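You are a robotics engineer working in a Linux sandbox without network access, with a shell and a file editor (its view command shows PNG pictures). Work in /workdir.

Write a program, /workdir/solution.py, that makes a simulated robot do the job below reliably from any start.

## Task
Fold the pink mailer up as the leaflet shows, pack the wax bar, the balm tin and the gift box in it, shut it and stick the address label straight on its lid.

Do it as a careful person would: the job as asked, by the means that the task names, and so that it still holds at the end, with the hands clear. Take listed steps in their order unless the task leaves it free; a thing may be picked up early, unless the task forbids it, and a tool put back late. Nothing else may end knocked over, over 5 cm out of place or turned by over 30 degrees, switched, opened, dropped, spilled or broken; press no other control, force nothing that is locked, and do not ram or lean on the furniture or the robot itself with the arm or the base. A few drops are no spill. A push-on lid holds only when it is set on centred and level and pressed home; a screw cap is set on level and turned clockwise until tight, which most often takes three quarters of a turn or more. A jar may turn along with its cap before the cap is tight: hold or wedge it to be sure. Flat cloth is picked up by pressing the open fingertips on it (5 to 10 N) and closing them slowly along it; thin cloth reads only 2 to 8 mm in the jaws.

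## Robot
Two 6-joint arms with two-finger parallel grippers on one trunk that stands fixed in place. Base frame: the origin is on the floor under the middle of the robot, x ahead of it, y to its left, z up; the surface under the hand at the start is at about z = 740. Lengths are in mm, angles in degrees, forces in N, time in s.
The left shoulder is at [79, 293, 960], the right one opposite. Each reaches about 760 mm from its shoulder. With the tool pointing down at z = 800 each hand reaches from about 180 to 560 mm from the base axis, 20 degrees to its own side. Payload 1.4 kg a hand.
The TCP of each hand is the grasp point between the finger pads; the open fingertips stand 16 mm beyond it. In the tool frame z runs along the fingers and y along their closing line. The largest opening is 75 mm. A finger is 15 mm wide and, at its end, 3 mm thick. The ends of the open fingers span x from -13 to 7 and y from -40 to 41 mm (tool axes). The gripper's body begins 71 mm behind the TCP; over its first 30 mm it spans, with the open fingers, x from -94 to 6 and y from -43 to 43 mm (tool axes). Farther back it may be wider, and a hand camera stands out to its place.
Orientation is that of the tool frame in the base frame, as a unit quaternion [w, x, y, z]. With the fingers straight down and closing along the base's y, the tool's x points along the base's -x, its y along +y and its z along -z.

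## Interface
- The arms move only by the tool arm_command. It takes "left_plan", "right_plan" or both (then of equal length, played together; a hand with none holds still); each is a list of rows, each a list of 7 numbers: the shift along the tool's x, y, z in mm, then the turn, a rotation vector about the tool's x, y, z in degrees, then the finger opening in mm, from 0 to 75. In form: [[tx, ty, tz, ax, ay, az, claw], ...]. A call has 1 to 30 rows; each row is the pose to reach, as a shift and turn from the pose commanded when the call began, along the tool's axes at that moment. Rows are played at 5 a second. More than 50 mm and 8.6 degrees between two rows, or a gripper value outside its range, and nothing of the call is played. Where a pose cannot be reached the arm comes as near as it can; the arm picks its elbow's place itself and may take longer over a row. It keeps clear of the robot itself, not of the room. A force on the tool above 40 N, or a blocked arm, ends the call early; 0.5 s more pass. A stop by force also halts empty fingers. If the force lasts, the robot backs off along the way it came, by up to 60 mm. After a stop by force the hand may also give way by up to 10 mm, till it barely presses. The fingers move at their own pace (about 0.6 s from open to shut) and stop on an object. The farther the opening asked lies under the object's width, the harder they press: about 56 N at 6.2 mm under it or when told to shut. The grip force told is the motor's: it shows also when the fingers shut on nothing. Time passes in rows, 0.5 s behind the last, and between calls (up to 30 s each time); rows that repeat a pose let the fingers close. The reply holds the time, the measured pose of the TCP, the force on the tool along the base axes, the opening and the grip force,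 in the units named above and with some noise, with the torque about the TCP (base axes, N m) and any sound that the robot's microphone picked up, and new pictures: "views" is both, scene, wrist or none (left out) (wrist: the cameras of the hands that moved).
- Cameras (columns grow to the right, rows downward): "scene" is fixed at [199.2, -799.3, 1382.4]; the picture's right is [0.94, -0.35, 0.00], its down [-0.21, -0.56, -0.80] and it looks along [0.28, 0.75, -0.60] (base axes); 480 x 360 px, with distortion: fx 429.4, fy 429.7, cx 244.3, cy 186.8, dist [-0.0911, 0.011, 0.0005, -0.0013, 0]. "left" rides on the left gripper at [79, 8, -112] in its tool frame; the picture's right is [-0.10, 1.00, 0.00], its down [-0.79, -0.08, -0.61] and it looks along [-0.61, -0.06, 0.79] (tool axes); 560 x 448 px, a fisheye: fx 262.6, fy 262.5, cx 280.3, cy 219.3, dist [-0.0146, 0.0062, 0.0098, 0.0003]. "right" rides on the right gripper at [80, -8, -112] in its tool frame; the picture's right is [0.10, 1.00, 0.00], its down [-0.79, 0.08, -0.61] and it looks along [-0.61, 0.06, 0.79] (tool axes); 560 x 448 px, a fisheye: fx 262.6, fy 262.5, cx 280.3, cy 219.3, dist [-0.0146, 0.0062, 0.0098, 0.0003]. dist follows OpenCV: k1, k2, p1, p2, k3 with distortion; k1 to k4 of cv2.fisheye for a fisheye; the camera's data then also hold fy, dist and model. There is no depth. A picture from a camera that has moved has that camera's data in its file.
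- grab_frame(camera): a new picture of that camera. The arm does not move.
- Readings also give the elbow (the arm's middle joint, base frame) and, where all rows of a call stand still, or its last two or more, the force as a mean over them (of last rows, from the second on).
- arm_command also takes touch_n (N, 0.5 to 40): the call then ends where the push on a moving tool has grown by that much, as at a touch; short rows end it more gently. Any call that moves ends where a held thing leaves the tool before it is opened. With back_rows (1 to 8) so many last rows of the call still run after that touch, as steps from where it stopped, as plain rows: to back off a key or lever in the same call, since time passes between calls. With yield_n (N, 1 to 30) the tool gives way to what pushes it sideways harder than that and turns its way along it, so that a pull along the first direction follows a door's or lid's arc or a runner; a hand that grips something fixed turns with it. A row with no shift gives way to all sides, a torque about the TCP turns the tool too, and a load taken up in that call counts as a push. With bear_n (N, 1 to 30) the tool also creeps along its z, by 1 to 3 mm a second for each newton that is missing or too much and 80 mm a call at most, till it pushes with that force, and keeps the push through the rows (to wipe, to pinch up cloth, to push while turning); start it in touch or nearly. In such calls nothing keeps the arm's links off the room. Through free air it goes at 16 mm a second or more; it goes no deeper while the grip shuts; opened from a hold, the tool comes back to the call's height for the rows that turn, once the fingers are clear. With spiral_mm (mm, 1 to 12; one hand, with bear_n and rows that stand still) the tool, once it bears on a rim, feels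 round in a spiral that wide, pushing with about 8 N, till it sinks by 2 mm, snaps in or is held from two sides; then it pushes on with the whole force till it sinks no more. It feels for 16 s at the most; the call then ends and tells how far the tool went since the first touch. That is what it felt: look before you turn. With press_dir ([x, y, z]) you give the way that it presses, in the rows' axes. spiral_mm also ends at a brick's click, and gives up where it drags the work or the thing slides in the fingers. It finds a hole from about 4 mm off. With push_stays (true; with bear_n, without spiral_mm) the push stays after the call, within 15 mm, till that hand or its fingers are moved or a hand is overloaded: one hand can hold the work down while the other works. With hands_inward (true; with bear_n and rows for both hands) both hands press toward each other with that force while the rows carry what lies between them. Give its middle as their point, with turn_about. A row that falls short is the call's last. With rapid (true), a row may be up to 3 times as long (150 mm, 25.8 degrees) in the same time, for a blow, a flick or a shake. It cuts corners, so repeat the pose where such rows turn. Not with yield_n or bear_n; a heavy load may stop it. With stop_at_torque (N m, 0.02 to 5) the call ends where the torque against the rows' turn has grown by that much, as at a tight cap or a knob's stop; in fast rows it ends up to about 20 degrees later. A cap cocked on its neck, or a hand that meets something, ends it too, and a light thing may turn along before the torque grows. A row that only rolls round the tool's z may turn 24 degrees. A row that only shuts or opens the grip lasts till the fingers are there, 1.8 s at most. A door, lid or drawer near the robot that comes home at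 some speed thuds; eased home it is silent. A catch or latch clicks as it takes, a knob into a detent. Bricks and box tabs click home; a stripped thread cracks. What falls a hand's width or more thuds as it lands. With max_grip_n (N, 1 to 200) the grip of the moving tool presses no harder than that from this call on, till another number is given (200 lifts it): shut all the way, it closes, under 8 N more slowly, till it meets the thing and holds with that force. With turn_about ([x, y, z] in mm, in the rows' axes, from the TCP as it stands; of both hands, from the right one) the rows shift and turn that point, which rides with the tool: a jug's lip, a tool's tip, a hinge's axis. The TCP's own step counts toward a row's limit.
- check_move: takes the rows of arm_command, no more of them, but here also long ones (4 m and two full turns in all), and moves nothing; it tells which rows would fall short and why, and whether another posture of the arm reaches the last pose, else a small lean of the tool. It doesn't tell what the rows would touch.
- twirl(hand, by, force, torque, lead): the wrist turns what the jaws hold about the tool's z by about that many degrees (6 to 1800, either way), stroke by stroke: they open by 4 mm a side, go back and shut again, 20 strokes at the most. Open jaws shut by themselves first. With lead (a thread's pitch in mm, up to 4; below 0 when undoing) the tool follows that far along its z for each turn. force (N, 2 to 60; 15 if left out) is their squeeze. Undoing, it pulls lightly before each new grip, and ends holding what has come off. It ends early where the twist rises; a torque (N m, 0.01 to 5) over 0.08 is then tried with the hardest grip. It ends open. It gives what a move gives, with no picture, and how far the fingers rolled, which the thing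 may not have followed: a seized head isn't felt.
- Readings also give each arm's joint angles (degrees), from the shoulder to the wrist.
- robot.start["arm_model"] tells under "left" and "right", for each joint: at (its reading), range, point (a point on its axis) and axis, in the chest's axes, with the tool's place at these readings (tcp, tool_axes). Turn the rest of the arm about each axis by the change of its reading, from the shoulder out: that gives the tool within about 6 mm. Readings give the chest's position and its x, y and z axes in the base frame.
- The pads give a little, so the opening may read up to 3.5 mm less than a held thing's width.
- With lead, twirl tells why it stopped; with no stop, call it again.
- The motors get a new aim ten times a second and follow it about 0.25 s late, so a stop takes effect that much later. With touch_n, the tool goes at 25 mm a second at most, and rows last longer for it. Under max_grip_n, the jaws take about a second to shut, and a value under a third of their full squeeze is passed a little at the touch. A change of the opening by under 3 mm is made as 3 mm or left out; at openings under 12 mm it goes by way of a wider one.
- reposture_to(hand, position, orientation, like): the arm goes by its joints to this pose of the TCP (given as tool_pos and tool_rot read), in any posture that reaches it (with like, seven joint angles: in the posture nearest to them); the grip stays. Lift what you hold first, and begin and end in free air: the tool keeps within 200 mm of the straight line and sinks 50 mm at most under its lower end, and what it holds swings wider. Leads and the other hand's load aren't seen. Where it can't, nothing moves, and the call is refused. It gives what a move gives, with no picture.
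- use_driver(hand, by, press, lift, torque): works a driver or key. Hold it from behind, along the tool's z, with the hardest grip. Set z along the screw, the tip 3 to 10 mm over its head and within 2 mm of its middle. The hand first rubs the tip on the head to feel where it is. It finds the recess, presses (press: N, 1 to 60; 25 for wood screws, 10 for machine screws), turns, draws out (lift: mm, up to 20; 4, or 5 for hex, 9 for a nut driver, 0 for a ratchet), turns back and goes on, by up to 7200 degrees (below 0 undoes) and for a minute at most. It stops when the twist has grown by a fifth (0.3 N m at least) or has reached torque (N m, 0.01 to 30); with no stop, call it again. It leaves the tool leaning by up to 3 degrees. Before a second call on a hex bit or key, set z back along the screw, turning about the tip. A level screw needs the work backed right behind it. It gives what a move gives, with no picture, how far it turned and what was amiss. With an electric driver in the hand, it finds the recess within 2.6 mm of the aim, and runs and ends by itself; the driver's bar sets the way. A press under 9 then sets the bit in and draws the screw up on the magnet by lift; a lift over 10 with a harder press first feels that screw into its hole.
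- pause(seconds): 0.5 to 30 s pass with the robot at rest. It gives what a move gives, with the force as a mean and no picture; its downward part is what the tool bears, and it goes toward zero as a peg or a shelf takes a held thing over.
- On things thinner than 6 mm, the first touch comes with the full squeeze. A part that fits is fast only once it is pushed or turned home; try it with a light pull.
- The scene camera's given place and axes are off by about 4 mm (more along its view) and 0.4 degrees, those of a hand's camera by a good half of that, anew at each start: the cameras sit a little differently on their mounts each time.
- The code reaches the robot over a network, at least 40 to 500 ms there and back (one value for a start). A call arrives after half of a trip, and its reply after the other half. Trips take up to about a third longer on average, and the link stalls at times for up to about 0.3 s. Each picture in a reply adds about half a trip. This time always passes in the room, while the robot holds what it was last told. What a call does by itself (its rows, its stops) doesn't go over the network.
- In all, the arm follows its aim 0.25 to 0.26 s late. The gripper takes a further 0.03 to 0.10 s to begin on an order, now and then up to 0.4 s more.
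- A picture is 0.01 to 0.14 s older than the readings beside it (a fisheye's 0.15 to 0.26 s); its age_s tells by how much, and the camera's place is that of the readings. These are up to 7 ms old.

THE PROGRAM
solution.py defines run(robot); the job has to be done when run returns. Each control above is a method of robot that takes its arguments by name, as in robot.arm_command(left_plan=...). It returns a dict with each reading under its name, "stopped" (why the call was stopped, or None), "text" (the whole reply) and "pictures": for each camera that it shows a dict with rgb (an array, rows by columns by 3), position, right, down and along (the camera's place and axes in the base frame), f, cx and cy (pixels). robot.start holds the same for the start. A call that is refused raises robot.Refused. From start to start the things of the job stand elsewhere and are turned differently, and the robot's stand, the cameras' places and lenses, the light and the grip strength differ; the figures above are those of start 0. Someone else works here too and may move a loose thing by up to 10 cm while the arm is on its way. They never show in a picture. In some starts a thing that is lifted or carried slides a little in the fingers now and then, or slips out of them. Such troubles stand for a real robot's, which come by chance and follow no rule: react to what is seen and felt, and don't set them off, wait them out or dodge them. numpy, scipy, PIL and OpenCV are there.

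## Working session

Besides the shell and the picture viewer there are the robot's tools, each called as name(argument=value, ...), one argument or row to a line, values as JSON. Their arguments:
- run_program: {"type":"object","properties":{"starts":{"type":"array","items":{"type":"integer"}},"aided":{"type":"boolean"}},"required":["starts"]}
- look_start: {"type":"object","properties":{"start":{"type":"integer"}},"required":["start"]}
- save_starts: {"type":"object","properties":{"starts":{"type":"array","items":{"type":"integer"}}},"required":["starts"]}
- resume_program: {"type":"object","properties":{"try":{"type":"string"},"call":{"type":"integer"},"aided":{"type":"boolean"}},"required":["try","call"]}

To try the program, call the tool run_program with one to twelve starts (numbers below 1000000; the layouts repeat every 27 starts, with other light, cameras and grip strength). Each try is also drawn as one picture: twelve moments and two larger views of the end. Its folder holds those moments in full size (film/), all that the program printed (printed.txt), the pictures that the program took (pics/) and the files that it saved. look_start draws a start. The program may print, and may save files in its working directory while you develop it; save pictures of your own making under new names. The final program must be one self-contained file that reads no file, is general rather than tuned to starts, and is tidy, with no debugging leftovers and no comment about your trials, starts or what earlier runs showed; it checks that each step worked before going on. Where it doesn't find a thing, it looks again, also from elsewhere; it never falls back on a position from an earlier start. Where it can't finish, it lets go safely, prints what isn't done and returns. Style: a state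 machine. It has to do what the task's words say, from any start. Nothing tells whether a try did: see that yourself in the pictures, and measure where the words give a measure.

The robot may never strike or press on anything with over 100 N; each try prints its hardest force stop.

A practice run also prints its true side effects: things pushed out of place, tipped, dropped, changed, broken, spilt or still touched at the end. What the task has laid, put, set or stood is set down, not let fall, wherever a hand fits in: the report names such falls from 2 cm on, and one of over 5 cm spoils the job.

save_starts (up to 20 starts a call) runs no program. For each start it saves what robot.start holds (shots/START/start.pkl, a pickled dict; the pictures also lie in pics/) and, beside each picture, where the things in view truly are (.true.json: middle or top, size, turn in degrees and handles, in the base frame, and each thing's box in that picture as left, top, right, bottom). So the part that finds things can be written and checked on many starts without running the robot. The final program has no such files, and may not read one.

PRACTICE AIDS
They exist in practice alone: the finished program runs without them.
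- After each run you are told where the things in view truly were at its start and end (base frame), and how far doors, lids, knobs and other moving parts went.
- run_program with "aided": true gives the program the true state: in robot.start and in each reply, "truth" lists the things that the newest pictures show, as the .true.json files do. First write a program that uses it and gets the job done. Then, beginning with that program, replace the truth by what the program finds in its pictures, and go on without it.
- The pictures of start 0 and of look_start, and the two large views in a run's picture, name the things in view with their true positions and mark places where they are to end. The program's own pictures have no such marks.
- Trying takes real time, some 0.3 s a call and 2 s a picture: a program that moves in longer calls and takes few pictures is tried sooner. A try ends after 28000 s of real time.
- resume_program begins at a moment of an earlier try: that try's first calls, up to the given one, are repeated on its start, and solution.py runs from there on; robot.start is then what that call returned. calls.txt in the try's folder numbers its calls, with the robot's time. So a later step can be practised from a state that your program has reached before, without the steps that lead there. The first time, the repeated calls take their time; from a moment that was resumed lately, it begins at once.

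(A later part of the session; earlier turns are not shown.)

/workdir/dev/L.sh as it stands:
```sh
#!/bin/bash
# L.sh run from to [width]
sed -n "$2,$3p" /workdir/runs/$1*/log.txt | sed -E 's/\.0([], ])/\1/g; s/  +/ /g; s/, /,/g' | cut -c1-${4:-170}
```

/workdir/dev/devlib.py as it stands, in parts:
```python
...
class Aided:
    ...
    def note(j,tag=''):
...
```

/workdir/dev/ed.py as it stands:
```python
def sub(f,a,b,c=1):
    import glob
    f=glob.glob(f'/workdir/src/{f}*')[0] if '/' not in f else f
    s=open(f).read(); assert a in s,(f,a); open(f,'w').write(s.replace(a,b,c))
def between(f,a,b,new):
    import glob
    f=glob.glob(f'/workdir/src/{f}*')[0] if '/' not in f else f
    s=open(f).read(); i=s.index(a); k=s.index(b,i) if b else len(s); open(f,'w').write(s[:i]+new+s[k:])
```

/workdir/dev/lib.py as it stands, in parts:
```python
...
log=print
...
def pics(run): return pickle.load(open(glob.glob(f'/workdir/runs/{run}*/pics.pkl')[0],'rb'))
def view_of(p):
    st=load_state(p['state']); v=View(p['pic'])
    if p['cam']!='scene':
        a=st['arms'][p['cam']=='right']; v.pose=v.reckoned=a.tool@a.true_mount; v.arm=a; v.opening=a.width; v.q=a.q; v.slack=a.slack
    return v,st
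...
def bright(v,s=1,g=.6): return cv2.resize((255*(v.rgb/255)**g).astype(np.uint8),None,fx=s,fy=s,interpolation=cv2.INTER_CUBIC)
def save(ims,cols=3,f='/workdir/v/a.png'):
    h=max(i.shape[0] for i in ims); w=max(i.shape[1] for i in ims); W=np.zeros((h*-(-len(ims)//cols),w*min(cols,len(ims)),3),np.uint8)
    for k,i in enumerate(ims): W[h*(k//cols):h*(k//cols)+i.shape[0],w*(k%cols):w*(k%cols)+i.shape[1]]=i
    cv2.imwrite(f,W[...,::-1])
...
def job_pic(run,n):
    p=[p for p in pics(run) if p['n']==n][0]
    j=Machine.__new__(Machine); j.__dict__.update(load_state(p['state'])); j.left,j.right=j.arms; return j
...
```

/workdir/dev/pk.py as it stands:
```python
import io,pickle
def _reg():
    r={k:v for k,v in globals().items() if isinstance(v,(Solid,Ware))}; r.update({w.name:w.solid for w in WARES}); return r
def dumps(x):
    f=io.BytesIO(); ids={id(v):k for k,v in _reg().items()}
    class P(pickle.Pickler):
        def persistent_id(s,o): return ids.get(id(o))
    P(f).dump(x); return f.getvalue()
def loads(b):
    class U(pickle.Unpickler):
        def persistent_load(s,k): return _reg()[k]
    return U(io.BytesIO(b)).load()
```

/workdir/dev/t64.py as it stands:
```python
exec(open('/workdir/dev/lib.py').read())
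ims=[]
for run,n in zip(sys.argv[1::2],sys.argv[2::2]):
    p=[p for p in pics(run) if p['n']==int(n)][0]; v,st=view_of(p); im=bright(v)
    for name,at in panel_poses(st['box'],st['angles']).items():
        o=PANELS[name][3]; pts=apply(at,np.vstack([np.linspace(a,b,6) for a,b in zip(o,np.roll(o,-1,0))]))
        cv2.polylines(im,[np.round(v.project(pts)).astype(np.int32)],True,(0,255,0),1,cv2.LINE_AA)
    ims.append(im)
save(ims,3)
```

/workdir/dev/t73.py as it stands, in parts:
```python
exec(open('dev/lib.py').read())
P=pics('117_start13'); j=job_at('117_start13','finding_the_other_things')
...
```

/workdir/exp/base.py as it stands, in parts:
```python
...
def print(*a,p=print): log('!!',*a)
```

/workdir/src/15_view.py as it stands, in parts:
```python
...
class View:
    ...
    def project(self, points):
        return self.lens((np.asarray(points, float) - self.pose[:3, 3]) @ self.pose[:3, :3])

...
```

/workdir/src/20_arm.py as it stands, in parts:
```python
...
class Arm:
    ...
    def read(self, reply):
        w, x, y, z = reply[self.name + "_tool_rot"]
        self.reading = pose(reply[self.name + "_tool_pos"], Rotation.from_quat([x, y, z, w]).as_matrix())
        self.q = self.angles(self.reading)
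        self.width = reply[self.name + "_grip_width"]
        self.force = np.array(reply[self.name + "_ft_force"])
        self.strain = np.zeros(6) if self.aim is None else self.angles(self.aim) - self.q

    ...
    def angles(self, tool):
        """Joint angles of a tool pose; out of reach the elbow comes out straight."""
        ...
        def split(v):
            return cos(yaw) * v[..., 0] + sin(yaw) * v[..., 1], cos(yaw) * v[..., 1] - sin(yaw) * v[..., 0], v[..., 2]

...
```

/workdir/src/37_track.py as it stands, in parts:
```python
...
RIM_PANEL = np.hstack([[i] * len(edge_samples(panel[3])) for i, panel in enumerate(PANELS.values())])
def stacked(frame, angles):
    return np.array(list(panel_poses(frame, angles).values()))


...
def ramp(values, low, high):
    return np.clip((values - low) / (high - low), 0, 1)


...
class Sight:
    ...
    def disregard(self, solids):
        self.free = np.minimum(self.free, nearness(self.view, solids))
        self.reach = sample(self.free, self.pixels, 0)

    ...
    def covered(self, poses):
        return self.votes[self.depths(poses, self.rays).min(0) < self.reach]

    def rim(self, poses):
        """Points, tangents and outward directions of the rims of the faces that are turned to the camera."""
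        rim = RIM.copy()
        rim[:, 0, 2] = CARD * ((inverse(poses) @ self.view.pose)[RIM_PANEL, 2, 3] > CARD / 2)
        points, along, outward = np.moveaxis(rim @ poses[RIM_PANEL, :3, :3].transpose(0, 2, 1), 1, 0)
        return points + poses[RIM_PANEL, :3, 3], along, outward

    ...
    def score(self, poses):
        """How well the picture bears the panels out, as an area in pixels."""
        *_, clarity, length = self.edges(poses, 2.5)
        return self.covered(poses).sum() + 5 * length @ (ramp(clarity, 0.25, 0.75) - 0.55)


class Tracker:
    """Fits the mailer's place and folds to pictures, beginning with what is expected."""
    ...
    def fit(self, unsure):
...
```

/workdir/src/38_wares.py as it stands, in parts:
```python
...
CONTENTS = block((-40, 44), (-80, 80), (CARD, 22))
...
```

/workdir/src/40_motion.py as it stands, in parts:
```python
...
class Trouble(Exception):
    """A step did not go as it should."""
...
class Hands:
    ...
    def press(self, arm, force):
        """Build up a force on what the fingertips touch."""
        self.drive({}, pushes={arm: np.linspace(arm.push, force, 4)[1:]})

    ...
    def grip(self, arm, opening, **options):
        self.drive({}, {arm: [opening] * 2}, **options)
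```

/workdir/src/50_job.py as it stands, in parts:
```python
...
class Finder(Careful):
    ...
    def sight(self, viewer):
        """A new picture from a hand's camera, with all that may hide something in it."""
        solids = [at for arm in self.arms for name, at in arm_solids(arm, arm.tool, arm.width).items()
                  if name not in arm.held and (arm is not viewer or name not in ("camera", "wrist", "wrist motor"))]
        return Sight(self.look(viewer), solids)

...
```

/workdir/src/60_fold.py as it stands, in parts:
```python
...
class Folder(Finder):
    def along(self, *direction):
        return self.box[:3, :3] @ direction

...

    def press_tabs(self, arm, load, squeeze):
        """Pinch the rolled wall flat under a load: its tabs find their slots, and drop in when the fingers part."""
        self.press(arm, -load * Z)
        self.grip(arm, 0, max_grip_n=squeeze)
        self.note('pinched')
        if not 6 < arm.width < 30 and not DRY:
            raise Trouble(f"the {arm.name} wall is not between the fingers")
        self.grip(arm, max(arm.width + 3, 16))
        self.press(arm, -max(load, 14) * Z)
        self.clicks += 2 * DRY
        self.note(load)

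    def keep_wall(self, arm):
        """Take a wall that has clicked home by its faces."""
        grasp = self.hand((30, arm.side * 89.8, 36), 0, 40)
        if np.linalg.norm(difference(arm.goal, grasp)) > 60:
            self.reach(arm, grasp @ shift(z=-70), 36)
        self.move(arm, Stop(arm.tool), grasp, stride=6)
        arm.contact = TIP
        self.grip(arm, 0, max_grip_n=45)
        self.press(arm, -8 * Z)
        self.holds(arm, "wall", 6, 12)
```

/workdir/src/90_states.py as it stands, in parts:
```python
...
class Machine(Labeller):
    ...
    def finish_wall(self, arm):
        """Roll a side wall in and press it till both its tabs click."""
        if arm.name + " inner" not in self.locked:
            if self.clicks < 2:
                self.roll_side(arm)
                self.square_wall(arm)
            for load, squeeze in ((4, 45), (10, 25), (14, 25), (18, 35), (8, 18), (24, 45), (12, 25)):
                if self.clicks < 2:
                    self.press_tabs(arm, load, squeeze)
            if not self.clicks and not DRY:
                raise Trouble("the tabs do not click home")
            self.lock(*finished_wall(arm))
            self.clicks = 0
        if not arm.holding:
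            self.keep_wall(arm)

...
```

resume_program(
  try="118_start13",
  call=250,
  aided=true,
)

```text
start 13: the program ran to its end; ended at 654 s after 9 calls; force stops 0; side effects: order box is still touched; order box right front ear is still touched; order box right back ear is still touched; order box right side is still touched; order box left roll is still touched; picture: runs/119_start13/film.png
truly, at the start (base frame, mm): pink mailer middle [380.0, -39.0, 741.0], turned -100.0 degrees; wax bar middle [434.0, 320.0, 753.0], turned -90.0 degrees; pink mailer inside top [384.0, -39.0, 743.0], turned -100.0 degrees; balm tin middle [346.0, 315.0, 753.0], turned -79.0 degrees; gift box middle [522.0, 325.0, 753.0], turned -83.0 degrees; address label middle [439.0, -390.0, 815.0], turned -100.0 degrees; pink mailer left inner wall middle [415.0, 155.0, 741.0], turned to 0.0 degrees (shut 90.0, open 0.0); pink mailer left wall top middle [409.0, 121.0, 741.0], turned to 0.0 degrees (shut 90.0, open 0.0); pink mailer left front ear middle [315.0, 90.0, 741.0], turned to -0.0 degrees (shut 90.0, open 0.0); order tray middle [434.0, 320.0, 744.0], turned -87.0 degrees; pink mailer left outer wall middle [403.0, 85.0, 741.0], turned to -0.0 degrees (shut 90.0, open 0.0); label feeder middle [476.0, -396.0, 777.0], turned -100.0 degrees; pink mailer left back ear middle [487.0, 59.0, 741.0], turned to 0.0 degrees (shut 90.0, open 0.0); pink mailer right inner wall middle [345.0, -233.0, 741.0], turned to 0.0 degrees (shut 90.0, open 0.0); pink mailer front wall middle [293.0, -23.0, 741.0], turned to 0.0 degrees (shut 90.0, open 0.0); pink mailer right wall top middle [351.0, -198.0, 741.0], turned to 0.0 degrees (shut 90.0, open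 0.0)
truly, at the end (base frame, mm): pink mailer middle [417.0, -8.0, 741.0], turned -89.0 degrees; wax bar middle [434.0, 320.0, 753.0], turned -90.0 degrees; balm tin middle [346.0, 315.0, 753.0], turned -79.0 degrees; gift box middle [522.0, 325.0, 753.0], turned -83.0 degrees; address label middle [439.0, -390.0, 815.0], turned -100.0 degrees; pink mailer left inner wall middle [417.0, 78.0, 774.0], turned to 89.3 degrees (shut 90.0, open 0.0); pink mailer left outer wall middle [416.0, 85.0, 774.0], turned to 89.5 degrees (shut 90.0, open 0.0); pink mailer right back ear middle [452.0, -98.0, 774.0], turned to 90.3 degrees (shut 90.0, open 0.0); pink mailer right outer wall middle [419.0, -133.0, 752.0], turned to 19.0 degrees (shut 90.0, open 0.0); pink mailer left wall top middle [417.0, 82.0, 807.0], turned to 90.4 degrees (shut 90.0, open 0.0); pink mailer right front ear middle [385.0, -99.0, 774.0], turned to 89.6 degrees (shut 90.0, open 0.0); pink mailer left front ear middle [383.0, 81.0, 774.0], turned to 89.5 degrees (shut 90.0, open 0.0); pink mailer right wall top middle [419.0, -166.0, 764.0], turned to 1.0 degrees (shut 90.0, open 0.0); pink mailer back wall middle [476.0, -8.0, 774.0], turned to 86.4 degrees (shut 90.0, open 0.0); pink mailer right inner wall middle [419.0, -199.0, 777.0], turned to 1.0 degrees (shut 90.0, open 0.0); pink mailer left lid wing middle [508.0, 99.0, 852.0], turned to 0.0 degrees (shut 90.0, open 0.0)
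truly, parts that move: pink mailer left inner wall turns from 90 (shut) to 0 (open) degrees: 0 at the start, 0 to 110.1 on the way, 89.3 at the end; pink mailer left wall top turns from 90 (shut) to 0 (open) degrees: 0 at the start, 0 to 92.4 on the way, 90.4 at the end; pink mailer left front ear turns from 90 (shut) to 0 (open) degrees: -0 at the start, -0 to 102.4 on the way, 89.5 at the end; pink mailer left outer wall turns from 90 (shut) to 0 (open) degrees: -0 at the start, -0 to 90.4 on the way, 89.5 at the end; pink mailer left back ear turns from 90 (shut) to 0 (open) degrees: 0 at the start, 0 to 90 on the way, 89.5 at the end; pink mailer right inner wall turns from 90 (shut) to 0 (open) degrees: 0 at the start, 0 to 1.1 on the way, 1 at the end; pink mailer front wall turns from 90 (shut) to 0 (open) degrees: 0 at the start, 0 to 83.1 on the way, 83.1 at the end; pink mailer right wall top turns from 90 (shut) to 0 (open) degrees: 0 at the start, 0 to 1 on the way, 1 at the end
```

```bash
cd /workdir && dev/L.sh 119 1 60 170
```

```text
[252] pinch 12 84.9 86.4 90.6 89.9 90.3 68.7 110.1 [36.6 87.6 25.4] [-33.7 89. 75.7] [-1.5 0.9 10. ] w10.1 0
[253] 14 84.9 86.4 89.6 89.6 90 71 109.1 [38.1 88.4 25.7] [-32.3 89.8 75.8] [-0.9 -0.2 17.6] w8.8 0
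[254] 24 84.9 86.4 89.5 89.5 89.9 72.3 107.8 [35.2 90.1 20.3] [-34.8 91.4 71. ] [-0.6 -1.1 25.1] w8.8 0
[255] 31 84.9 86.4 89.5 89.5 89.8 74.5 105.7 [36.1 89.5 20.5] [-34.1 90.8 71. ] [-1.6 -1.3 33.4] w8.8 0
[256] side 3 84.9 86.4 89.5 89.5 89.9 77.1 103.2 [37. 88. 24.1] [-33.3 89.4 74.3] [-0.6 -2.3 18.3] w8.8 0
[257] side -3 84.9 86.4 89.6 89.6 90 77.2 103.1 [37.3 88.2 24.8] [-33. 89.3 75.1] [ 1. 3.4 17.8] w8.8 0
[258] side 0 84.9 86.4 89.6 89.6 90 79.1 101.2 [35.4 90.4 19.4] [-34.6 90.8 70. ] [-1.1 0.3 27.3] w8.8 0
 ! 259 heard: click,click
[259] open 86 86.4 89.5 89.5 89.5 90.4 89.3 [35.9 87.6 18.8] [-34.6 88.3 68.7] [ 0. -3.2 25.6] w15.5 2
== mark end 259 t 654.1
real 33.93 cpu 1.07 pics 0
```

```bash
cd /workdir && python3 - <<'E'
exec(open('dev/ed.py').read())
between('60','    def press_tabs(','    def keep_wall','''    def press_tabs(self, arm, load, squeeze):
        """Pinch the rolled wall flat and rock it down: its tabs find their slots, and drop in when the fingers part."""
        self.press(arm, -load * Z)
        self.grip(arm, 0, max_grip_n=squeeze)
        if not 6 < arm.width < 30 and not DRY:
            raise Trouble(f"the {arm.name} wall is not between the fingers")
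        for aside, down in ((0, 16), (2, 26), (-2, 24), (0, 27)):
            self.press(arm, self.along(0, aside, -down))
        self.note('pinched')
        self.grip(arm, max(arm.width + 3, 16))
        self.press(arm, -14 * Z)
        self.clicks += 2 * DRY
        self.note(load)

''')
sub('90','((4, 45), (10, 25), (14, 25), (18, 35), (8, 18), (24, 45), (12, 25))','((4, 14), (4, 45), (4, 10), (10, 25), (8, 16), (14, 25), (4, 7))')
E
cat src/80_close.py; grep -n "unsure" -B2 -A14 src/37_track.py | sed -n 1,75p
```

```text
# ---------------------------------------------------------------- shutting the lid

WINGS = ["left wing", "right wing"]
TUCKED = 118        # the fold at which the fingers keep hold of the ridge of lid and tuck flap


class Closer(Packer):

    def riding(self, name, upright, reference, **angles):
        """Carry a hand's pose along with a panel, from the reference folds to others."""
        before = panel_poses(pose(), {"back": 90, **reference})[name]
        return panel_poses(self.box, {**self.angles, **angles})[name] @ inverse(before) @ upright

    def crease_tuck(self, arm, peak=122):
        """Take the tuck flap between the fingers, turn it forward, and push the lid back under it."""
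        def stop(slant, angle, askew=0, opening=0, lid=self.angles["lid"]):
            upright = hand_pose((HALF_DEPTH, arm.side * 35, 205), -arm.side * 90, slant)
            upright = turn(-Y, askew, (HALF_DEPTH, 0, 222)) @ upright
            return Stop(self.riding("tuck", upright, {}, tuck=angle, lid=lid), opening, angles={"tuck": angle, "lid": lid})

        def way(slant):
            first = stop(slant, tuck, askew, 46)
            return [Stop(first.tool @ shift(z=-45), 46), first, stop(slant, tuck, askew, 24),
                    stop(slant, tuck + askew / 2, askew / 2, 14), stop(slant, tuck + askew, 0, 5),
                    *[stop(slant, angle, lid=lid) for angle, lid in ((55, -5), (75, -10), (95, -22), (peak, 80 - peak))]]

        tuck = self.angles.get("tuck", 0)
        askew = max(43 - tuck, 0)
        slant, = self.roomiest(arm, way, (30, 20, 40, 10))
        stops = way(slant)
        self.reach(arm, stops[0].tool, 46)
        self.move(arm, *stops[1:3], stride=10)
        self.move(arm, *stops[3:], stride=4, twist=4, max_grip_n=45)
        self.call("pause", seconds=3)
        self.note('turned')
        self.move(arm, *[stop(slant, angle, lid=lid) for angle, lid in ((100, -24), (78, -4), (66, 9), (68, 2))], stride=5)
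        self.angles.update(lid=-2, tuck=71)
        self.let_go(arm, 40, 55)
        self.note('tuck')

    def turn_wings(self, peak=114):
        """Take both wings by their faces, draw the lid upright by them, and turn them in one after the other."""
        def stop(arm, wing, lid, askew=0, opening=0):
            name = arm.name + " wing"
            upright = hand_pose((HALF_DEPTH - 38, arm.side * LID_HALF_WIDTH, 138), 0, 54)
            upright = turn(arm.side * Z, askew, (HALF_DEPTH - 50, arm.side * LID_HALF_WIDTH, 0)) @ upright
            return Stop(self.riding(name, upright, {name: 90}, lid=lid, **{name: wing}), opening, -2 * Z * (lid > 0),
                        {name: wing, "lid": lid})

        def both(*rows, **options):
            self.together({arm: [stop(arm, *row) for row in rows] for arm in self.arms}, **options)

        lid, rest = self.angles["lid"], springs_back_to(peak)
        for arm in self.arms:
            self.reach(arm, stop(arm, 0, lid, 40).tool @ shift(z=-40), 44)
        both((0, lid, 40, 44), (0, lid, 40, 20), stride=10)
        self.note('astride')
        both((18, lid, 22, 12), (36, lid, 6, 5), (45, lid), (45, 0), (45, 10), stride=4, twist=4, max_grip_n=25)
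        for arm, idle in zip(self.arms, (45, rest)):
            self.together({arm: [stop(arm, wing, 10) for wing in (65, 80, 97, *[peak] * 15, 97, 80, rest)],
                           self.other(arm): [stop(self.other(arm), idle, 10)] * 21}, stride=4, twist=4)
            self.note('turned')
        both((rest, 0), stride=6)
        self.angles.update(dict.fromkeys(WINGS, rest), lid=0)
        self.together({arm: [Stop(arm.goal, 24)] * 3 + [arm.goal @ shift(z=-45)] for arm in self.arms})

    def squeeze_wings(self, peaks):
        """Push each wing over with one finger and squeeze it toward the lid, which the other finger backs.

        The fingers end beyond the wing's edge, so that their opening alone sets its angle.
        """
        def stop(arm, wing, radius, spare, force=0.0):
            ahead = min(radius, WING) * sin(wing) - CARD / 2 * cos(wing) + max(spare - 6, 0)
            opening, aside = ahead + CARD / 2 + min(spare, 6), LID_HALF_WIDTH + radius * cos(wing) + CARD / 2 * sin(wing)
            upright = hand_pose((HALF_DEPTH - ahead + opening / 2, arm.side * aside, 142), -arm.side * 90, 72, 0, TOE)
            return Stop(self.riding("lid", upright, {}), opening, self.along(0, -arm.side * force, 0),
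                        {arm.name + " wing": wing, "lid": self.angles["lid"]})

        firsts = {arm: stop(arm, min(self.angles[arm.name + " wing"], 80), 42, 6) for arm in self.arms}
        for arm, first in firsts.items():
            self.reach(arm, first.tool @ shift(z=-35), first.opening)
        self.together({arm: [first, stop(arm, 90, 42, 6, 2), stop(arm, 110, 45, 3, 2)] for arm, first in firsts.items()}, stride=4)
        self.steer({arm: [stop(arm, *row, 2) for row in ((124, 51, 2), (134, 58, 1), (peak - 7, 62, 0), (peak, 61, 0))]
                    for arm, peak in peaks.items()}, max_grip_n=25)
        self.call("pause", seconds=4)
        self.note('squeezed')
        self.together({arm: [stop(arm, 140, 66, 16), stop(arm, 120, 70, 20), stop(arm, 90, 56, 14),
                             stop(arm, 90, 56, 14).tool @ shift(z=-50)] for arm in self.arms}, stride=5)
        self.angles.update(dict.fromkeys(WINGS, 88))

    def lid_force(self, point, lid, lid_effort, tuck_effort):
        """The force at a point on the tuck flap that bends the creases of both lid and tuck."""
        levers = [np.cross(self.along(0, -1, 0), point - self.on_panel("lid", lid, radius, 0)[0]) for radius in (0, LID_DEPTH)]
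        return np.linalg.pinv(levers) @ [lid_effort, tuck_effort] * CREASE_TORQUE * 2 * LID_HALF_WIDTH

    def take_wall(self, arm):
        """Hold the mailer down by the front end of a side wall, clear of the lid's flaps."""
        grasp = self.hand((-24, arm.side * 89.8, 55), 0, 54)
        self.reach(arm, pose(self.along(-10, 0, 45)) @ grasp, 36)
        self.move(arm, grasp, stride=8)
        self.grip(arm, 0, max_grip_n=45)
        self.holds(arm, "wall", 6, 12)
        self.press(arm, -9 * Z)

    def pinch_ridge(self, arm):
        """Slide the fingers over the ridge: one pushes the tuck flap under the lid, which the other backs."""
        def stop(lean, pitch, part, spare, forward):
            angle, tilt = tuck + part * (TUCKED - tuck), lid + forward * max(18 - lid, 0)
            lean += 18 * (part - 1) - max(lid - 18 * part, 0)
            opening = min((39 * sin(angle) + CARD / 2 + spare) / cos(lean + tilt), 74)
            point = self.on_panel("tuck", angle, 39, arm.side * 14, lid=tilt)[0]
            attitude = turn(Y, lean) @ hand_pose((0, 0, 0), -arm.side * 90, pitch, 0, HEEL - arm.side * opening / 2 * Y)
            return Stop(pose(point, self.box[:3, :3]) @ attitude, opening,
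                        part * self.lid_force(point, tilt, 0.45, 0.55), {"lid": tilt, "tuck": angle})

        def way(lean, pitch):
            return [stop(lean, pitch, *row) for row in (
                (0, 24, 0), (0.25, 22, 0.08), (0.5, 14, 0.18), (0.75, 2, 0.3), (0.9, 0, 0.6), (1, 0, 1))]

        lid, tuck = self.angles["lid"], self.angles["tuck"]
        stops = way(*self.roomiest(arm, way, (22, 17, 12), (46, 42, 50)))
        self.reach(arm, shift(z=30) @ stops[0].tool, stops[0].opening)
        self.steer({arm: [Stop(shift(z=8) @ stops[0].tool), *stops]}, max_grip_n=25)
        self.angles.update(stops[-1].angles)

    def with_lid(self, tool, lid, *push, opening=None):
        """The stop of a hand that rides with the lid to another angle."""
        hinge, _, onward = self.on_panel("lid", lid, 0, 0)
        return Stop(turn(self.along(0, -1, 0), lid - self.angles["lid"], hinge + CARD / 2 * onward) @ tool, opening,
                    self.along(*push), {"lid": lid})

    def lower_ridge(self, arm):
        """Bring the pinched flap down behind the front wall, by sight."""
        for _ in range(10):
            expected = self.angles["lid"]
            self.track(["lid", "tuck"])
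            lid, tuck = self.angles["lid"], self.angles["tuck"]
            if tuck < 96 or lid < expected - 18:
                break
            if lid > 63:
                return
            if tuck < 110 and lid < 57:
                self.grip(arm, max(arm.opening - 3, 33))
            else:
                self.move(arm, *[self.with_lid(arm.goal, angle, 2, 0, -4.2) for angle in steps(lid, 45 if lid < 35 else 67, 8)],
                          stride=3, twist=2)
                self.angles["lid"] = 45 if lid < 35 else 65
            self.note('lower')
        raise Trouble("the tuck flap does not come along with the fingers")

    def push_home(self, arm):
        """Draw one finger up off the flap while the other pushes the lid shut."""
        def stop(part, spread, lid, ahead, down):
            opening = min(arm.opening + spread, 74)
            result = self.with_lid(pose(fingertip), lid, ahead, 0, -down, opening=opening)
            axes = (turn(self.along(0, 1, 0), part * (lean + 12)) @ arm.goal)[:3, :3]
            result.tool = pose(result.tool[:3, 3], axes) @ pose(-HEEL - arm.side * opening / 2 * Y)
            return result

        fingertip = apply(arm.tool, HEEL + arm.side * arm.width / 2 * Y)
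        lean, lid = arm.side * np.degrees(np.arcsin(arm.goal[2, 1])), self.angles["lid"]
        self.move(arm, stop(0.2, 9, lid + 1, 0, 4), stop(0.45, 22, lid + 2, -1.5, 4), stop(0.7, 30, lid + 5, -2, 4.5),
                  stop(1, 30, 80, -2, 5), stop(1, 30, 90, -1, 8), stride=3, twist=2)
        self.note('home')
        self.bear_on_lid(arm)

    def bear_on_lid(self, arm):
        """Keep the lid down until its crease has set."""
        self.press(arm, -10 * Z)
        self.call("pause", seconds=4)
        self.note('shut')
        self.angles.update(lid=90, tuck=89)
        self.unpin(arm, rise=70)

    def press_lid(self, arm):
        attitude = hand_pose((0, 0, 0), -arm.side * 60, 30, 0, HEEL)
        stops = [self.pushing("lid", angle, 88, arm.side * 10, attitude, 0, 0, effort)
                 for angle, effort in ((self.angles["lid"] - 8, 0), (76, 1), (83, 1.5), (90, 2))]
        self.reach(arm, shift(z=20) @ stops[0].tool, 0)
        self.move(arm, *stops, stride=4)
        self.bear_on_lid(arm)
171-        misses(settle(misses, start, mean, spread, 0.7, 2)[0])
172-
173:    def fit(self, unsure):
174-        self.slide(*((24, 12, 6, 3) if self.share() < 0.85 else (6, 3)))
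175-        for name in self.expected:
176:            if name in unsure:
177-                self.swing(name, resting_angles(name))
178-        self.slide(3)
179-        for reach in (8, 5):
180-            self.refine(reach)
181-        for name in self.expected:
182-            angle = self.angles[name]
183:            if name in unsure:
184-                self.swing(name, np.r_[angle, resting_angles(name)])
185-            elif abs(angle) > 3:
186-                self.swing(name, angle + np.r_[0, -12:13:6])
187-        for reach in (5, 3, 2.5):
188-            self.refine(reach)
189-        return self
```

```bash
cd /workdir && for r in 117_start10 117_start15 117_start14; do echo $r; dev/L.sh $r 1 400 175 | sed -n '/mark creasing_the_tuck/,/mark pressing_the_lid/p' | cut -c1-175 | head -42; done
```

```text
117_start10
== mark creasing_the_tuck_flap 415 t 949.8
[421] seen (425,-10,0) [-0.7 1.2 -0. ] sh0.97 
[426] turned [425,-10,741] 1 0 front=89.5 back=85.4 lid=-38 tuck=122 LW=88 RW=85 | l (-23,87,57) (1,-1,2) F(0,0,12) w9 r (99,-34,153) (-1,1,0) F(-3,-1,1) w2
 ware gift (-5,-46,12) 0
[430] tuck [425,-10,741] 0 0 back=90.4 lid=-5 tuck=71 | r (-20,-62,203) (-1,1,-1) F(1,1,-1) w40
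 ware balm (-9,54,12) 0
[433] seen (426,-10,0) [ 1. 0.5 -0.4] sh0.97 tuck=71
== mark tucking_the_flap_in 433 t 997.2
[439] seen (426,-12,0) [-0.2 -0.2 0.2] sh0.98 lid=-4
[441] ('steer',[0,0,0]) | l (-24,152,175) (0,0,0) F(0,-1,-2) w75 r (61,-10,202) (0,0,0) F(4,0,0) w63
[442] ('steer',[-0,-0,0]) | r (62,-8,198) (1,1,4) F(3,0,2) w63
[443] ('steer',[-0,-0,-1.1]) lid=4 tuck=75 | r (58,-11,184) (3,-1,1) F(-3,-1,1) w63
[444] ('steer',[-0.2,0.1,-1.9]) lid=14 | r (45,-8,175) (-2,1,3) F(-2,0,2) w56
[445] ('steer',[0.1,0.1,-3]) back=91.2 lid=22 tuck=71 | r (41,-10,157) (5,0,-5) F(3,0,1) w44
[446] ('steer',[0,-0.1,-2.8]) [417,-11,741] -2 0 lid=25 | r (32,-12,141) (5,-3,-10) F(-1,-1,2) w44
[447] ('steer',[0.1,-0.2,-1.7]) [399,-10,741] -5 0 lid=19 | r (26,-14,137) (8,-4,-2) F(5,0,2) w47
 ware gift (-2,-46,12) 0
[449] seen (400,-14,-4) [-0.3 -2.4 0.9] sh0.99 lid=21/19 tuck=125/70
[450] lower [370,-9,741] -10 0 | r (32,-13,118) (16,-9,-9) F(2,0,2) w47
 ware balm (-5,58,12) 0
[452] seen (369,-12,-10) [-0.7 -1.6 0.4] sh0.98 tuck=126/70
!! Trouble while tucking the flap in: the tuck flap does not come along with the fingers.
[460] seen (360,-14,-15) [ 0.1 -1.2 0.4] sh0.96 lid=6 tuck=128/70
== mark tucking_the_flap_in+ 460 t 1054.8
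[463] seen (360,-12,-15) [-0.5 -0.1 0.4] sh0.96 tuck=68/70
[465] ('steer',[0,0,0]) [360,-11,741] -16 0 lid=4 | l (-31,151,174) (-1,1,-1) F(2,1,0) w75 r (37,-10,200) (0,0,-1) F(0,0,1) w62
 ware wax (9,2,12) 0
 ware gift (2,-48,12) 0
[466] ('steer',[-0,-0.1,0.1]) | r (35,-8,194) (-2,2,1) F(0,0,2) w62
[467] ('steer',[0.2,-0.3,-0.7]) lid=10 tuck=73 | r (38,-10,180) (3,0,2) F(-2,-1,0) w64
[468] ('steer',[0.2,-0.1,-1.6]) lid=15 tuck=82 | r (33,-9,169) (2,0,3) F(-2,0,1) w58
[469] ('steer',[0.4,0.1,-2.7]) lid=20 tuck=96 | r (20,-8,158) (-4,1,2) F(-3,-1,3) w47
[470] ('steer',[1,-0.3,-3.4]) lid=22 tuck=107 | r (17,-9,151) (-4,1,4) F(-3,-1,4) w44
[471] ('steer',[1.7,-0.4,-4.2]) lid=28 tuck=118 | r (13,-9,139) (-5,1,1) F(-2,0,5) w48
[473] seen (358,-14,-15) [-1.9 -2.3 0.3] sh1.00 lid=29/28 tuck=133/118
[474] lower tuck=126 | r (5,-8,124) (5,-1,-1) F(0,0,3) w45
[476] seen (359,-12,-15) [-2.3 -0.2 0.3] sh0.99 tuck=123/126
[477] lower lid=42 RW=88 | r (-5,-11,110) (7,-1,1) F(0,1,4) w45
[479] seen (359,-12,-16) [-1.9 -0.2 0.2] sh0.98 lid=44/42
[480] lower lid=70 | r (-19,-11,79) (5,-1,0) F(-1,0,4) w45
[482] seen (361,-13,-15) [ 0.2 -0.6 1. ] sh1.00 lid=72/70 tuck=128/126
[483] home [356,-12,741] -16 0 front=89 lid=77 tuck=100 | r (-19,-6,86) (20,4,4) F(0,-1,10) w73
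117_start15
== mark creasing_the_tuck_flap 417 t 928.7
[423] seen (425,-7,0) [ 1. 2.2 -0.2] sh0.97 
[428] turned [424,-10,741] 0 0 back=85.4 lid=-38 tuck=122 LW=89 RW=87 | l (-24,87,56) (3,-1,1) F(0,-1,11) w9 r (97,-34,154) (-3,1,1) F(-3,0,2) w2
 ware balm (-9,51,12) 0
[432] tuck [423,-10,741] 0 0 back=90.4 tuck=71 | r (-19,-63,206) (0,0,1) F(0,1,-2) w40
[435] seen (428,-9,-1) [ 2.9 0.5 -0.8] sh0.98 tuck=70
== mark tucking_the_flap_in 435 t 976.0
[441] seen (425,-10,0) [ 0.1 -0.2 0.2] sh0.99 lid=-4
[443] ('steer',[0,0,0]) [424,-10,741] 0 0 lid=-5 LT=87 | l (-20,152,175) (1,2,0) F(0,0,-1) w75 r (59,-9,205) (-1,1,3) F(2,0,0) w63
[444] ('steer',[0.2,0,-0.4]) lid=-3 | r (60,-9,195) (0,1,1) F(2,-1,2) w63
[445] ('steer',[0.2,-0.1,-1.1]) lid=2 tuck=78 | r (57,-11,183) (2,-1,0) F(-3,0,1) w63
[446] ('steer',[0.1,0,-1.7]) lid=4 tuck=90 | r (46,-9,174) (0,1,2) F(-2,1,3) w56
[447] ('steer',[0.2,-0,-2.6]) tuck=105 | r (35,-9,163) (-2,1,1) F(-3,0,2) w44
[448] ('steer',[0.7,-0.1,-3.2]) lid=14 tuck=116 | r (24,-9,149) (-3,0,-2) F(-2,-1,4) w44
[449] ('steer',[1.5,-0.2,-3.1]) lid=17 | r (20,-11,144) (2,-1,6) F(3,1,3) w48
[451] seen (424,-9,0) [-0.8 0.3 -0. ] sh0.99 lid=18/17 tuck=119/116
[452] lower lid=42 tuck=122 | r (-7,-13,114) (3,-2,1) F(1,0,3) w47
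[454] seen (423,-8,0) [-1.6 1.4 0. ] sh0.99 lid=42/42
[455] lower [426,-10,741] 0 0 back=91.2 lid=69 | r (-20,-13,81) (3,-2,0) F(-2,0,5) w47
[457] seen (426,-7,0) [0. 1.9 0.4] sh0.99 lid=69/69
[458] home [422,-12,741] -1 0 lid=91 tuck=88 | r (-40,-14,78) (2,-1,-2) F(0,1,9) w74
[460] shut | r (-32,-12,77) (9,2,-3) F(-1,0,11) w74
[465] seen (420,-9,-1) [-2.8 2.2 -0.2] sh0.96 lid=89 tuck=89
== mark pressing_the_lid_shut 465 t 1046.6
117_start14
== mark creasing_the_tuck_flap 458 t 1146.2
[464] seen (428,-8,-1) [-0.3 3.1 0.1] sh0.98 
[469] turned [429,-12,741] -1 0 back=85.4 lid=-37 tuck=122 LW=89 RW=88 | l (-22,85,57) (2,-2,2) F(1,-1,11) w9 r (98,-34,155) (-2,1,3) F(-2,-2,2) w2
[473] tuck back=90.5 tuck=71 | r (-19,-61,204) (0,1,-1) F(1,1,-1) w40
[476] seen (431,-8,-1) [ 2.3 2.7 -0.8] sh0.97 tuck=71
== mark tucking_the_flap_in 476 t 1199.1
[482] seen (429,-9,-1) [0.4 1.4 0.2] sh0.98 lid=-3
[484] ('steer',[0,0,0]) lid=-5 | l (-22,153,176) (0,1,1) F(0,-1,-1) w75 r (57,-8,204) (-2,2,3) F(3,1,0) w63
[485] ('steer',[0.2,-0.1,-0.3]) lid=-3 | r (58,-8,193) (0,1,0) F(2,0,2) w63
[486] ('steer',[0.2,-0.3,-1]) lid=2 tuck=77 | r (55,-11,182) (2,-2,0) F(-3,-1,1) w63
[487] ('steer',[0.1,-0.1,-1.6]) lid=4 tuck=91 | r (44,-10,172) (-1,0,1) F(-3,0,1) w56
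[488] ('steer',[0.3,-0.1,-2.4]) tuck=105 | r (34,-9,162) (-2,0,1) F(-2,0,3) w45
[489] ('steer',[0.8,-0.1,-2.8]) lid=12 tuck=117 | r (25,-9,149) (-1,0,-2) F(-1,0,3) w43
[490] ('steer',[1.4,-0.2,-2.9]) lid=16 | r (19,-10,144) (1,0,5) F(2,1,3) w46
[492] seen (427,-9,-1) [-1.1 1.2 0.1] sh0.99 lid=17/16 tuck=120/116
[493] lower lid=46 | r (-12,-12,113) (-2,-2,0) F(0,0,4) w46
[495] seen (426,-9,-1) [-2.1 1.5 -0.2] sh0.99 lid=46/46
[496] lower [430,-12,741] -1 0 back=90.9 lid=67 | r (-22,-13,86) (-1,-3,-1) F(-2,1,3) w46
[498] seen (429,-11,-1) [-0.7 0.1 0.6] sh1.00 lid=68/67
[499] home [430,-14,741] -1 0 lid=91 tuck=88 | r (-45,-14,77) (-2,-3,-3) F(0,1,10) w74
[501] shut | r (-39,-11,77) (4,0,-4) F(-2,0,10) w74
[506] seen (428,-11,-1) [-1.4 1.9 -0.4] sh0.97 lid=90 tuck=100
== mark pressing_the_lid_shut 506 t 1277.1
```

```bash
cd /workdir && sed -n 1,170p src/37_track.py; python3 dev/t64.py 117_start10 448 117_start10 449
```

```text
# ---------------------------------------------------------------- seeing how the mailer stands

def _panel_map():
    """The number of the panel at each half millimetre of the blank."""
    grid = np.stack(np.meshgrid(*[np.arange(-300, 300, 0.5) + 0.25] * 2, indexing="ij"), -1)
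    return sum(inside(panel[3], grid) * (i + 1) for i, panel in enumerate(PANELS.values())).astype(np.int8) - 1


PANEL_MAP = _panel_map()
RIM = np.vstack([edge_samples(panel[3]) for panel in PANELS.values()])
RIM_PANEL = np.hstack([[i] * len(edge_samples(panel[3])) for i, panel in enumerate(PANELS.values())])


def stacked(frame, angles):
    return np.array(list(panel_poses(frame, angles).values()))


def resting_angles(name):
    """The angles at which a fold may be found."""
    return np.arange(-48 if name == "lid" else 0, 77 if name.endswith("outer") else 141 if name == "tuck" else 109, 4)


def ramp(values, low, high):
    return np.clip((values - low) / (high - low), 0, 1)


def nearness(view, solids):
    """For each pixel, how far off the nearest of the solids is."""
    result = np.full(view.light.shape, 1e4, np.float32)
    clouds = [apply(inverse(view.pose) @ at, solid.points) for solid, at in solids]
    for cloud in sorted(clouds, key=lambda cloud: -np.linalg.norm(cloud, axis=1).min()):
        ahead = cloud[cloud[:, 2] > 0]
        if len(ahead) > 2:
            cv2.fillConvexPoly(result, cv2.convexHull(view.lens(ahead).astype(np.int32)), np.linalg.norm(cloud, axis=1).min())
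    return cv2.erode(result, np.ones((7, 7)))


class Sight:
    """A view, made ready to be compared with the mailer's panels."""

    STRIDE = 3

    def __init__(self, view, obstacles):
        self.view, self.free = view, nearness(view, obstacles)
        red, green, blue = np.moveaxis(cv2.GaussianBlur(view.rgb, (0, 0), 0.7), -1, 0)
        rosy = (red + blue - 2 * green) / (red + green + blue + 30)
        self.card = (ramp(rosy, 0.03, 0.08) * ramp((blue - green) / (red + 10), -0.14, -0.08)
                     * ramp(red - blue, 0, 10) * ramp(red, 40, 60))
        browned = ramp(rosy, 0.08, 0.13) * (red > blue)     # card that is lit by the table, or something else
        self.other = (1 - np.maximum(self.card, browned)) * ramp(view.light, 45, 65)
        self.shade = np.log(view.light + 15)
        pixels = np.argwhere((self.free > 120)[::self.STRIDE, ::self.STRIDE])[:, ::-1] * self.STRIDE
        votes = sample(self.card - self.other, pixels, 0)
        self.pixels, self.votes = pixels[votes != 0], votes[votes != 0] * self.STRIDE**2
        self.rays = view.rays(self.pixels) @ view.pose[:3, :3]
        self.reach = sample(self.free, self.pixels, 0)

    def disregard(self, solids):
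        self.free = np.minimum(self.free, nearness(self.view, solids))
        self.reach = sample(self.free, self.pixels, 0)

    def depths(self, poses, rays):
        """How far off the rays (in the camera's frame) meet each panel."""
        cameras = (inverse(poses) @ self.view.pose).astype(np.float32)
        origin, way = cameras[:, :3, 3:], cameras[:, :3, :3] @ rays.T.astype(np.float32)
        depth = (CARD * (origin[:, 2] > CARD / 2) - origin[:, 2]) / (way[:, 2] + 1e-9)
        i, j = np.clip(2 * (origin[:, :2] + depth[:, None] * way[:, :2]) + 600, 0, 1199).astype(int).transpose(1, 0, 2)
        return np.where((depth > 0) & (PANEL_MAP[i, j] == np.arange(len(poses))[:, None]), depth, 1e5)

    def covered(self, poses):
        return self.votes[self.depths(poses, self.rays).min(0) < self.reach]

    def rim(self, poses):
        """Points, tangents and outward directions of the rims of the faces that are turned to the camera."""
        rim = RIM.copy()
        rim[:, 0, 2] = CARD * ((inverse(poses) @ self.view.pose)[RIM_PANEL, 2, 3] > CARD / 2)
        points, along, outward = np.moveaxis(rim @ poses[RIM_PANEL, :3, :3].transpose(0, 2, 1), 1, 0)
        return points + poses[RIM_PANEL, :3, 3], along, outward

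    def edges(self, poses, reach):
        """The rim points that should show: their numbers, where an edge was found, its normal and clarity, their length."""
        view, (points, along, outward) = self.view, self.rim(poses)
        local = apply(inverse(view.pose), points)
        distance, ray = np.linalg.norm(local, axis=1), unit(local)
        aside = unit(np.cross(ray, along @ view.pose[:3, :3]))
        slant = (aside * (outward @ view.pose[:3, :3])).sum(1)
        within, beyond = [self.depths(poses, unit(ray + k * aside * np.sign(slant)[:, None])) for k in (-0.012, 0.012)]
        pixels, normals = edge_normals(view, points, along, outward)
        neighbours = np.r_[distance, np.inf][cKDTree(pixels).query(pixels, 12, distance_upper_bound=5)[1]]
        which = np.flatnonzero((within.argmin(0) == RIM_PANEL) & (within.min(0) < 1e4) & (distance > 70)
                               & (neighbours.min(1) > distance - 25)
                               & (beyond.min(0) > distance + 6 + 0.02 * distance / (np.abs(slant) + 0.01))
                               & (distance < sample(self.free, pixels, 0)) & (ray[:, 2] > 0.55))
        pixels, normals = pixels[which], normals[which]
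        line = across(pixels, normals, reach)
        card = sample(self.card, line, 0)
        ending = np.maximum(fall(sample(view.pink, line)), 0) / 0.07
        shading = np.abs(fall(sample(self.shade, line))) / 0.22
        shading *= np.where(beyond.min(0)[which, None] < 1e4, reach < 7, 1 - card[:, 10:])
        offset, clarity = strongest(np.hypot(ending, shading) * card[:, :-10])
        length = np.linalg.norm(view.project((points + 4 * along)[which]) - pixels, axis=1)
        return which, pixels + normals * offset[:, None], normals, clarity, np.minimum(length, 6)

    def score(self, poses):
        """How well the picture bears the panels out, as an area in pixels."""
        *_, clarity, length = self.edges(poses, 2.5)
        return self.covered(poses).sum() + 5 * length @ (ramp(clarity, 0.25, 0.75) - 0.55)


class Tracker:
    """Fits the mailer's place and folds to pictures, beginning with what is expected."""

    def __init__(self, sights, box, angles, locked):
        self.sights, self.box, self.angles = sights, box, dict(angles)
        self.expected = {name: angles.get(name, 0.0) for name in PANELS if name not in ("floor", *locked)}

    def overlap(self, box):
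        return sum(sight.covered(stacked(box, self.angles)).sum() for sight in self.sights)

    def share(self):
        """The share of card in what should show card."""
        votes = np.hstack([sight.covered(stacked(self.box, self.angles)) for sight in self.sights])
        return votes[votes > 0].sum() / (np.abs(votes).sum() + 100)

    def slide(self, *sizes):
        moves = [shift(x) for x in (-1, 1)] + [shift(y=y) for y in (-1, 1)] + [turn(Z, a) for a in (-0.5, 0.5)]
        best = self.overlap(self.box)
        for size in sizes:
            for _ in range(8):
                options = [self.box @ np.linalg.matrix_power(move, size) for move in moves]
                scores = [self.overlap(box) for box in options]
                if max(scores) <= best:
                    break
                best, self.box = max(scores), options[np.argmax(scores)]

    def swing(self, name, options):
        def merit(angle):
            poses = stacked(self.box, {**self.angles, name: angle})
            sunk = TABLE_Z - self.sights[0].rim(poses)[0][:, 2].min()
            return (sum(sight.score(poses) for sight in self.sights) - 100 * max(sunk - 4, 0)
                    - min(5 * abs(angle - self.expected[name]), 250))

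        if name.endswith("outer") and self.angles.get(name.replace("outer", "inner"), 0) < 15:
            options = np.minimum(options, 50)       # unless it is rolled, a side wall springs back that far
        self.angles[name] = max(options, key=merit)

    def refine(self, reach):
        """Least squares on the edges; each camera may be a little off, too."""
        names, found = list(self.expected), []
        for sight in self.sights:
            which, pixels, normals, clarity, length = sight.edges(stacked(self.box, self.angles), reach)
            found.append((which, pixels, normals * (np.sqrt(length / 4) * ramp(clarity, 0.35, 0.8))[:, None]))

        def misses(x):
            self.box = on_table(*x[:3])
            self.angles.update(zip(names, x[3:]))
            poses, parts = stacked(self.box, self.angles), []
            for sight, six, (which, pixels, normals) in zip(self.sights, x[3 + len(names):].reshape(-1, 6), found):
                sight.view.pose = sight.view.reckoned @ nudge(six)
                parts.append(((sight.view.project(sight.rim(poses)[0][which]) - pixels) * normals).sum(1))
            return np.hstack(parts) / (0.6 + 0.25 * reach)

        start = np.r_[self.box[:2, 3], heading(self.box), [self.angles.get(name, 0.0) for name in names],
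                      np.ravel([difference(sight.view.reckoned, sight.view.pose) for sight in self.sights])]
        folds = [self.expected[name] if abs(angle - self.expected[name]) < 6 else angle for name, angle in zip(names, start[3:])]
        mean = np.r_[start[:3], folds, np.zeros(6 * len(self.sights))]
        spread = np.r_[10, 10, 4, [4 if abs(angle) > 3 else 0.5 for angle in folds],
                       np.ravel([np.repeat((1.0, 0.25), 3) * (3 if sight.view.arm.holding else 1) for sight in self.sights])]
```

View /workdir/v/a.png

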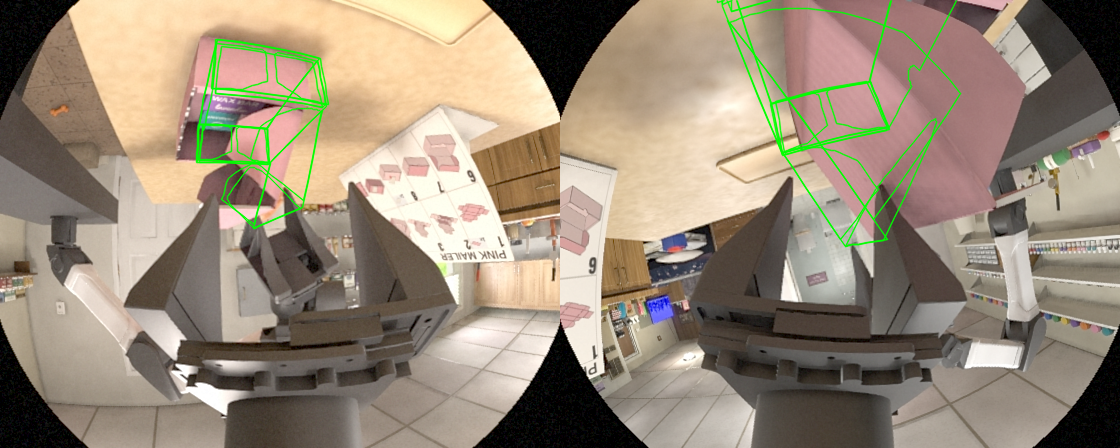

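```bash
cd /workdir && cat > dev/t74.py <<'E'
exec(open('dev/lib.py').read())
src=open('src/37_track.py').read()
V={'old':src,
 'new':src.replace("        self.shade = np.log","        self.card = np.maximum(self.card, 0.6 * ramp(rosy, 0.07, 0.11) * ramp((blue - green) / (red + 10), -0.26, -0.18) * (red > blue) * ramp(red, 22, 34))\n        self.shade = np.log")}
for run in sys.argv[1:]:
    P=pics(run); L=open(glob.glob(f'runs/{run}/log.txt')[0]).read()
    for n in map(int,re.findall(r'\[(\d+)\] seen',L)):
        ps=[p for p in P if p['n'] in(n-1,n) and p['cam']!='scene']
        tr={}; [tr.update({k:p['ang'][k] for k in p['fresh']}) for p in ps]
        if tr.get('tuck',0)<40 or tr.get('lid',0)>50: continue
        j=job_pic(run,n); out=[]
        for k,s in V.items():
            exec(s); S=[]
            for p in ps:
                v,_=view_of(p); a=j.arms[p['cam']=='right']; v.arm=a; j.look=lambda arm,v=v:v; S.append(j.sight(a)); S[-1].disregard([(CONTENTS,j.box)])
            for e in (70,120):
                for s_ in S: s_.view.pose=s_.view.reckoned
                f=Tracker(S,j.box,{**j.angles,'tuck':e},j.locked).fit(['lid','tuck']); out+=[f"{k} {f.angles['lid']:.0f} {f.angles['tuck']:.0f}"]
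        if max(abs(float(o.split()[2])-tr['tuck']) for o in out)>5: print(run,n,tr.get('lid'),tr['tuck'],out)
        else: print('.',end='')
E
python3 - <<'E'
exec(open('/workdir/dev/lib.py').read())
for p in pics('117_start10'):
    if p['n']==448: print(p['pic']['rgb'][185,205:250:10])
    if p['n']==449: print(p['pic']['rgb'][60:200:30,430])
E
(python3 dev/t74.py 117_start10 114_start6 >/tmp/a & python3 dev/t74.py 117_start14 117_start15 112_start6 >/tmp/b; wait; cat /tmp/a /tmp/b)
```

```text
[[88 53 49]
 [81 49 44]
 [66 38 37]
 [36 20 18]
 [57 31 29]]
[[118  72  72]
 [122  75  75]
 [128  79  79]
 [129  81  80]
 [123  81  82]]
.117_start10 449 19.4 70.3 ['old 21 126', 'old 21 125', 'new 21 126', 'new 21 126']
117_start10 452 19.9 70.1 ['old 22 127', 'old 22 127', 'new 22 127', 'new 22 128']
..117_start10 473 27.8 117.7 ['old 29 133', 'old 29 119', 'new 29 133', 'new 29 133']
....114_start6 477 None 66.8 ['old 6 70', 'old 6 138', 'new 6 70', 'new 7 135']
114_start6 479 None 66.8 ['old 6 70', 'old 6 144', 'new 6 70', 'new 6 140']
.114_start6 492 40.1 112.7 ['old 42 130', 'old 42 116', 'new 42 124', 'new 42 116']
114_start6 495 39.5 111.9 ['old 40 136', 'old 40 120', 'new 40 137', 'new 40 120']
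......
```

```bash
cd /workdir && cat > dev/t75.py <<'E'
exec(open('dev/lib.py').read())
ims=[]
for run,n,e in (('117_start10',449,70),('117_start10',473,70),('114_start6',477,120)):
    ps=[p for p in pics(run) if p['n'] in(n-1,n)]; j=job_pic(run,n); S=[]
    for p in ps:
        v,_=view_of(p); a=j.arms[p['cam']=='right']; v.arm=a; j.look=lambda arm,v=v:v; S.append(j.sight(a)); S[-1].disregard([(CONTENTS,j.box)])
    f=Tracker(S,j.box,{**j.angles,'tuck':e},j.locked).fit(['lid','tuck'])
    for s in S:
        Ps=[stacked(f.box,{**f.angles,'tuck':a}) for a in range(60,141,8)]
        print(n,[int(s.covered(P).sum()-s.covered(Ps[0]).sum()) for P in Ps],[int(s.score(P)-s.covered(P).sum()) for P in Ps])
        im=bright(s.view); im[s.free<125]//=3
        px=s.view.project(s.rim(stacked(f.box,f.angles))[0]).astype(int)
        for q,k in zip(px,RIM_PANEL):
            if k in(3,4): cv2.circle(im,tuple(map(int,q)),1,(0,255,0) if k==4 else (0,0,255),-1)
        ims.append(im[:300,100:520])
save([ims[i] for i in (0,2,4,1,3,5)])
E
python3 dev/t75.py
```

```text
449 [0, 9, 19, 24, 51, 87, 100, 101, 105, 96, 78] [1573, 1622, 1762, 1673, 1606, 1538, 1496, 1554, 1578, 1646, 1604]
449 [0, 473, 321, 328, 435, 708, 876, 880, 953, 1031, 1067] [-50, 310, 82, 108, 119, 188, 225, 319, 364, 368, 347]
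473 [0, 108, 97, 64, 41, 17, -55, -100, -145, -145, -147] [1555, 1565, 1528, 1501, 1505, 1526, 1530, 1603, 1595, 1542, 1560]
473 [0, 196, 9, -250, -804, -902, -645, 357, 676, 775, 828] [606, 635, 373, 224, 253, 344, 459, 551, 658, 681, 688]
477 [0, 372, 128, -33, -51, 2, 83, 198, 243, 279, 288] [1570, 1744, 1682, 1572, 1535, 1522, 1525, 1529, 1650, 1696, 1760]
477 [0, 61, -9, -57, -16, -13, 30, 64, 97, 106, 115] [1384, 1479, 1270, 1220, 1170, 1192, 1196, 1260, 1344, 1370, 1369]
```

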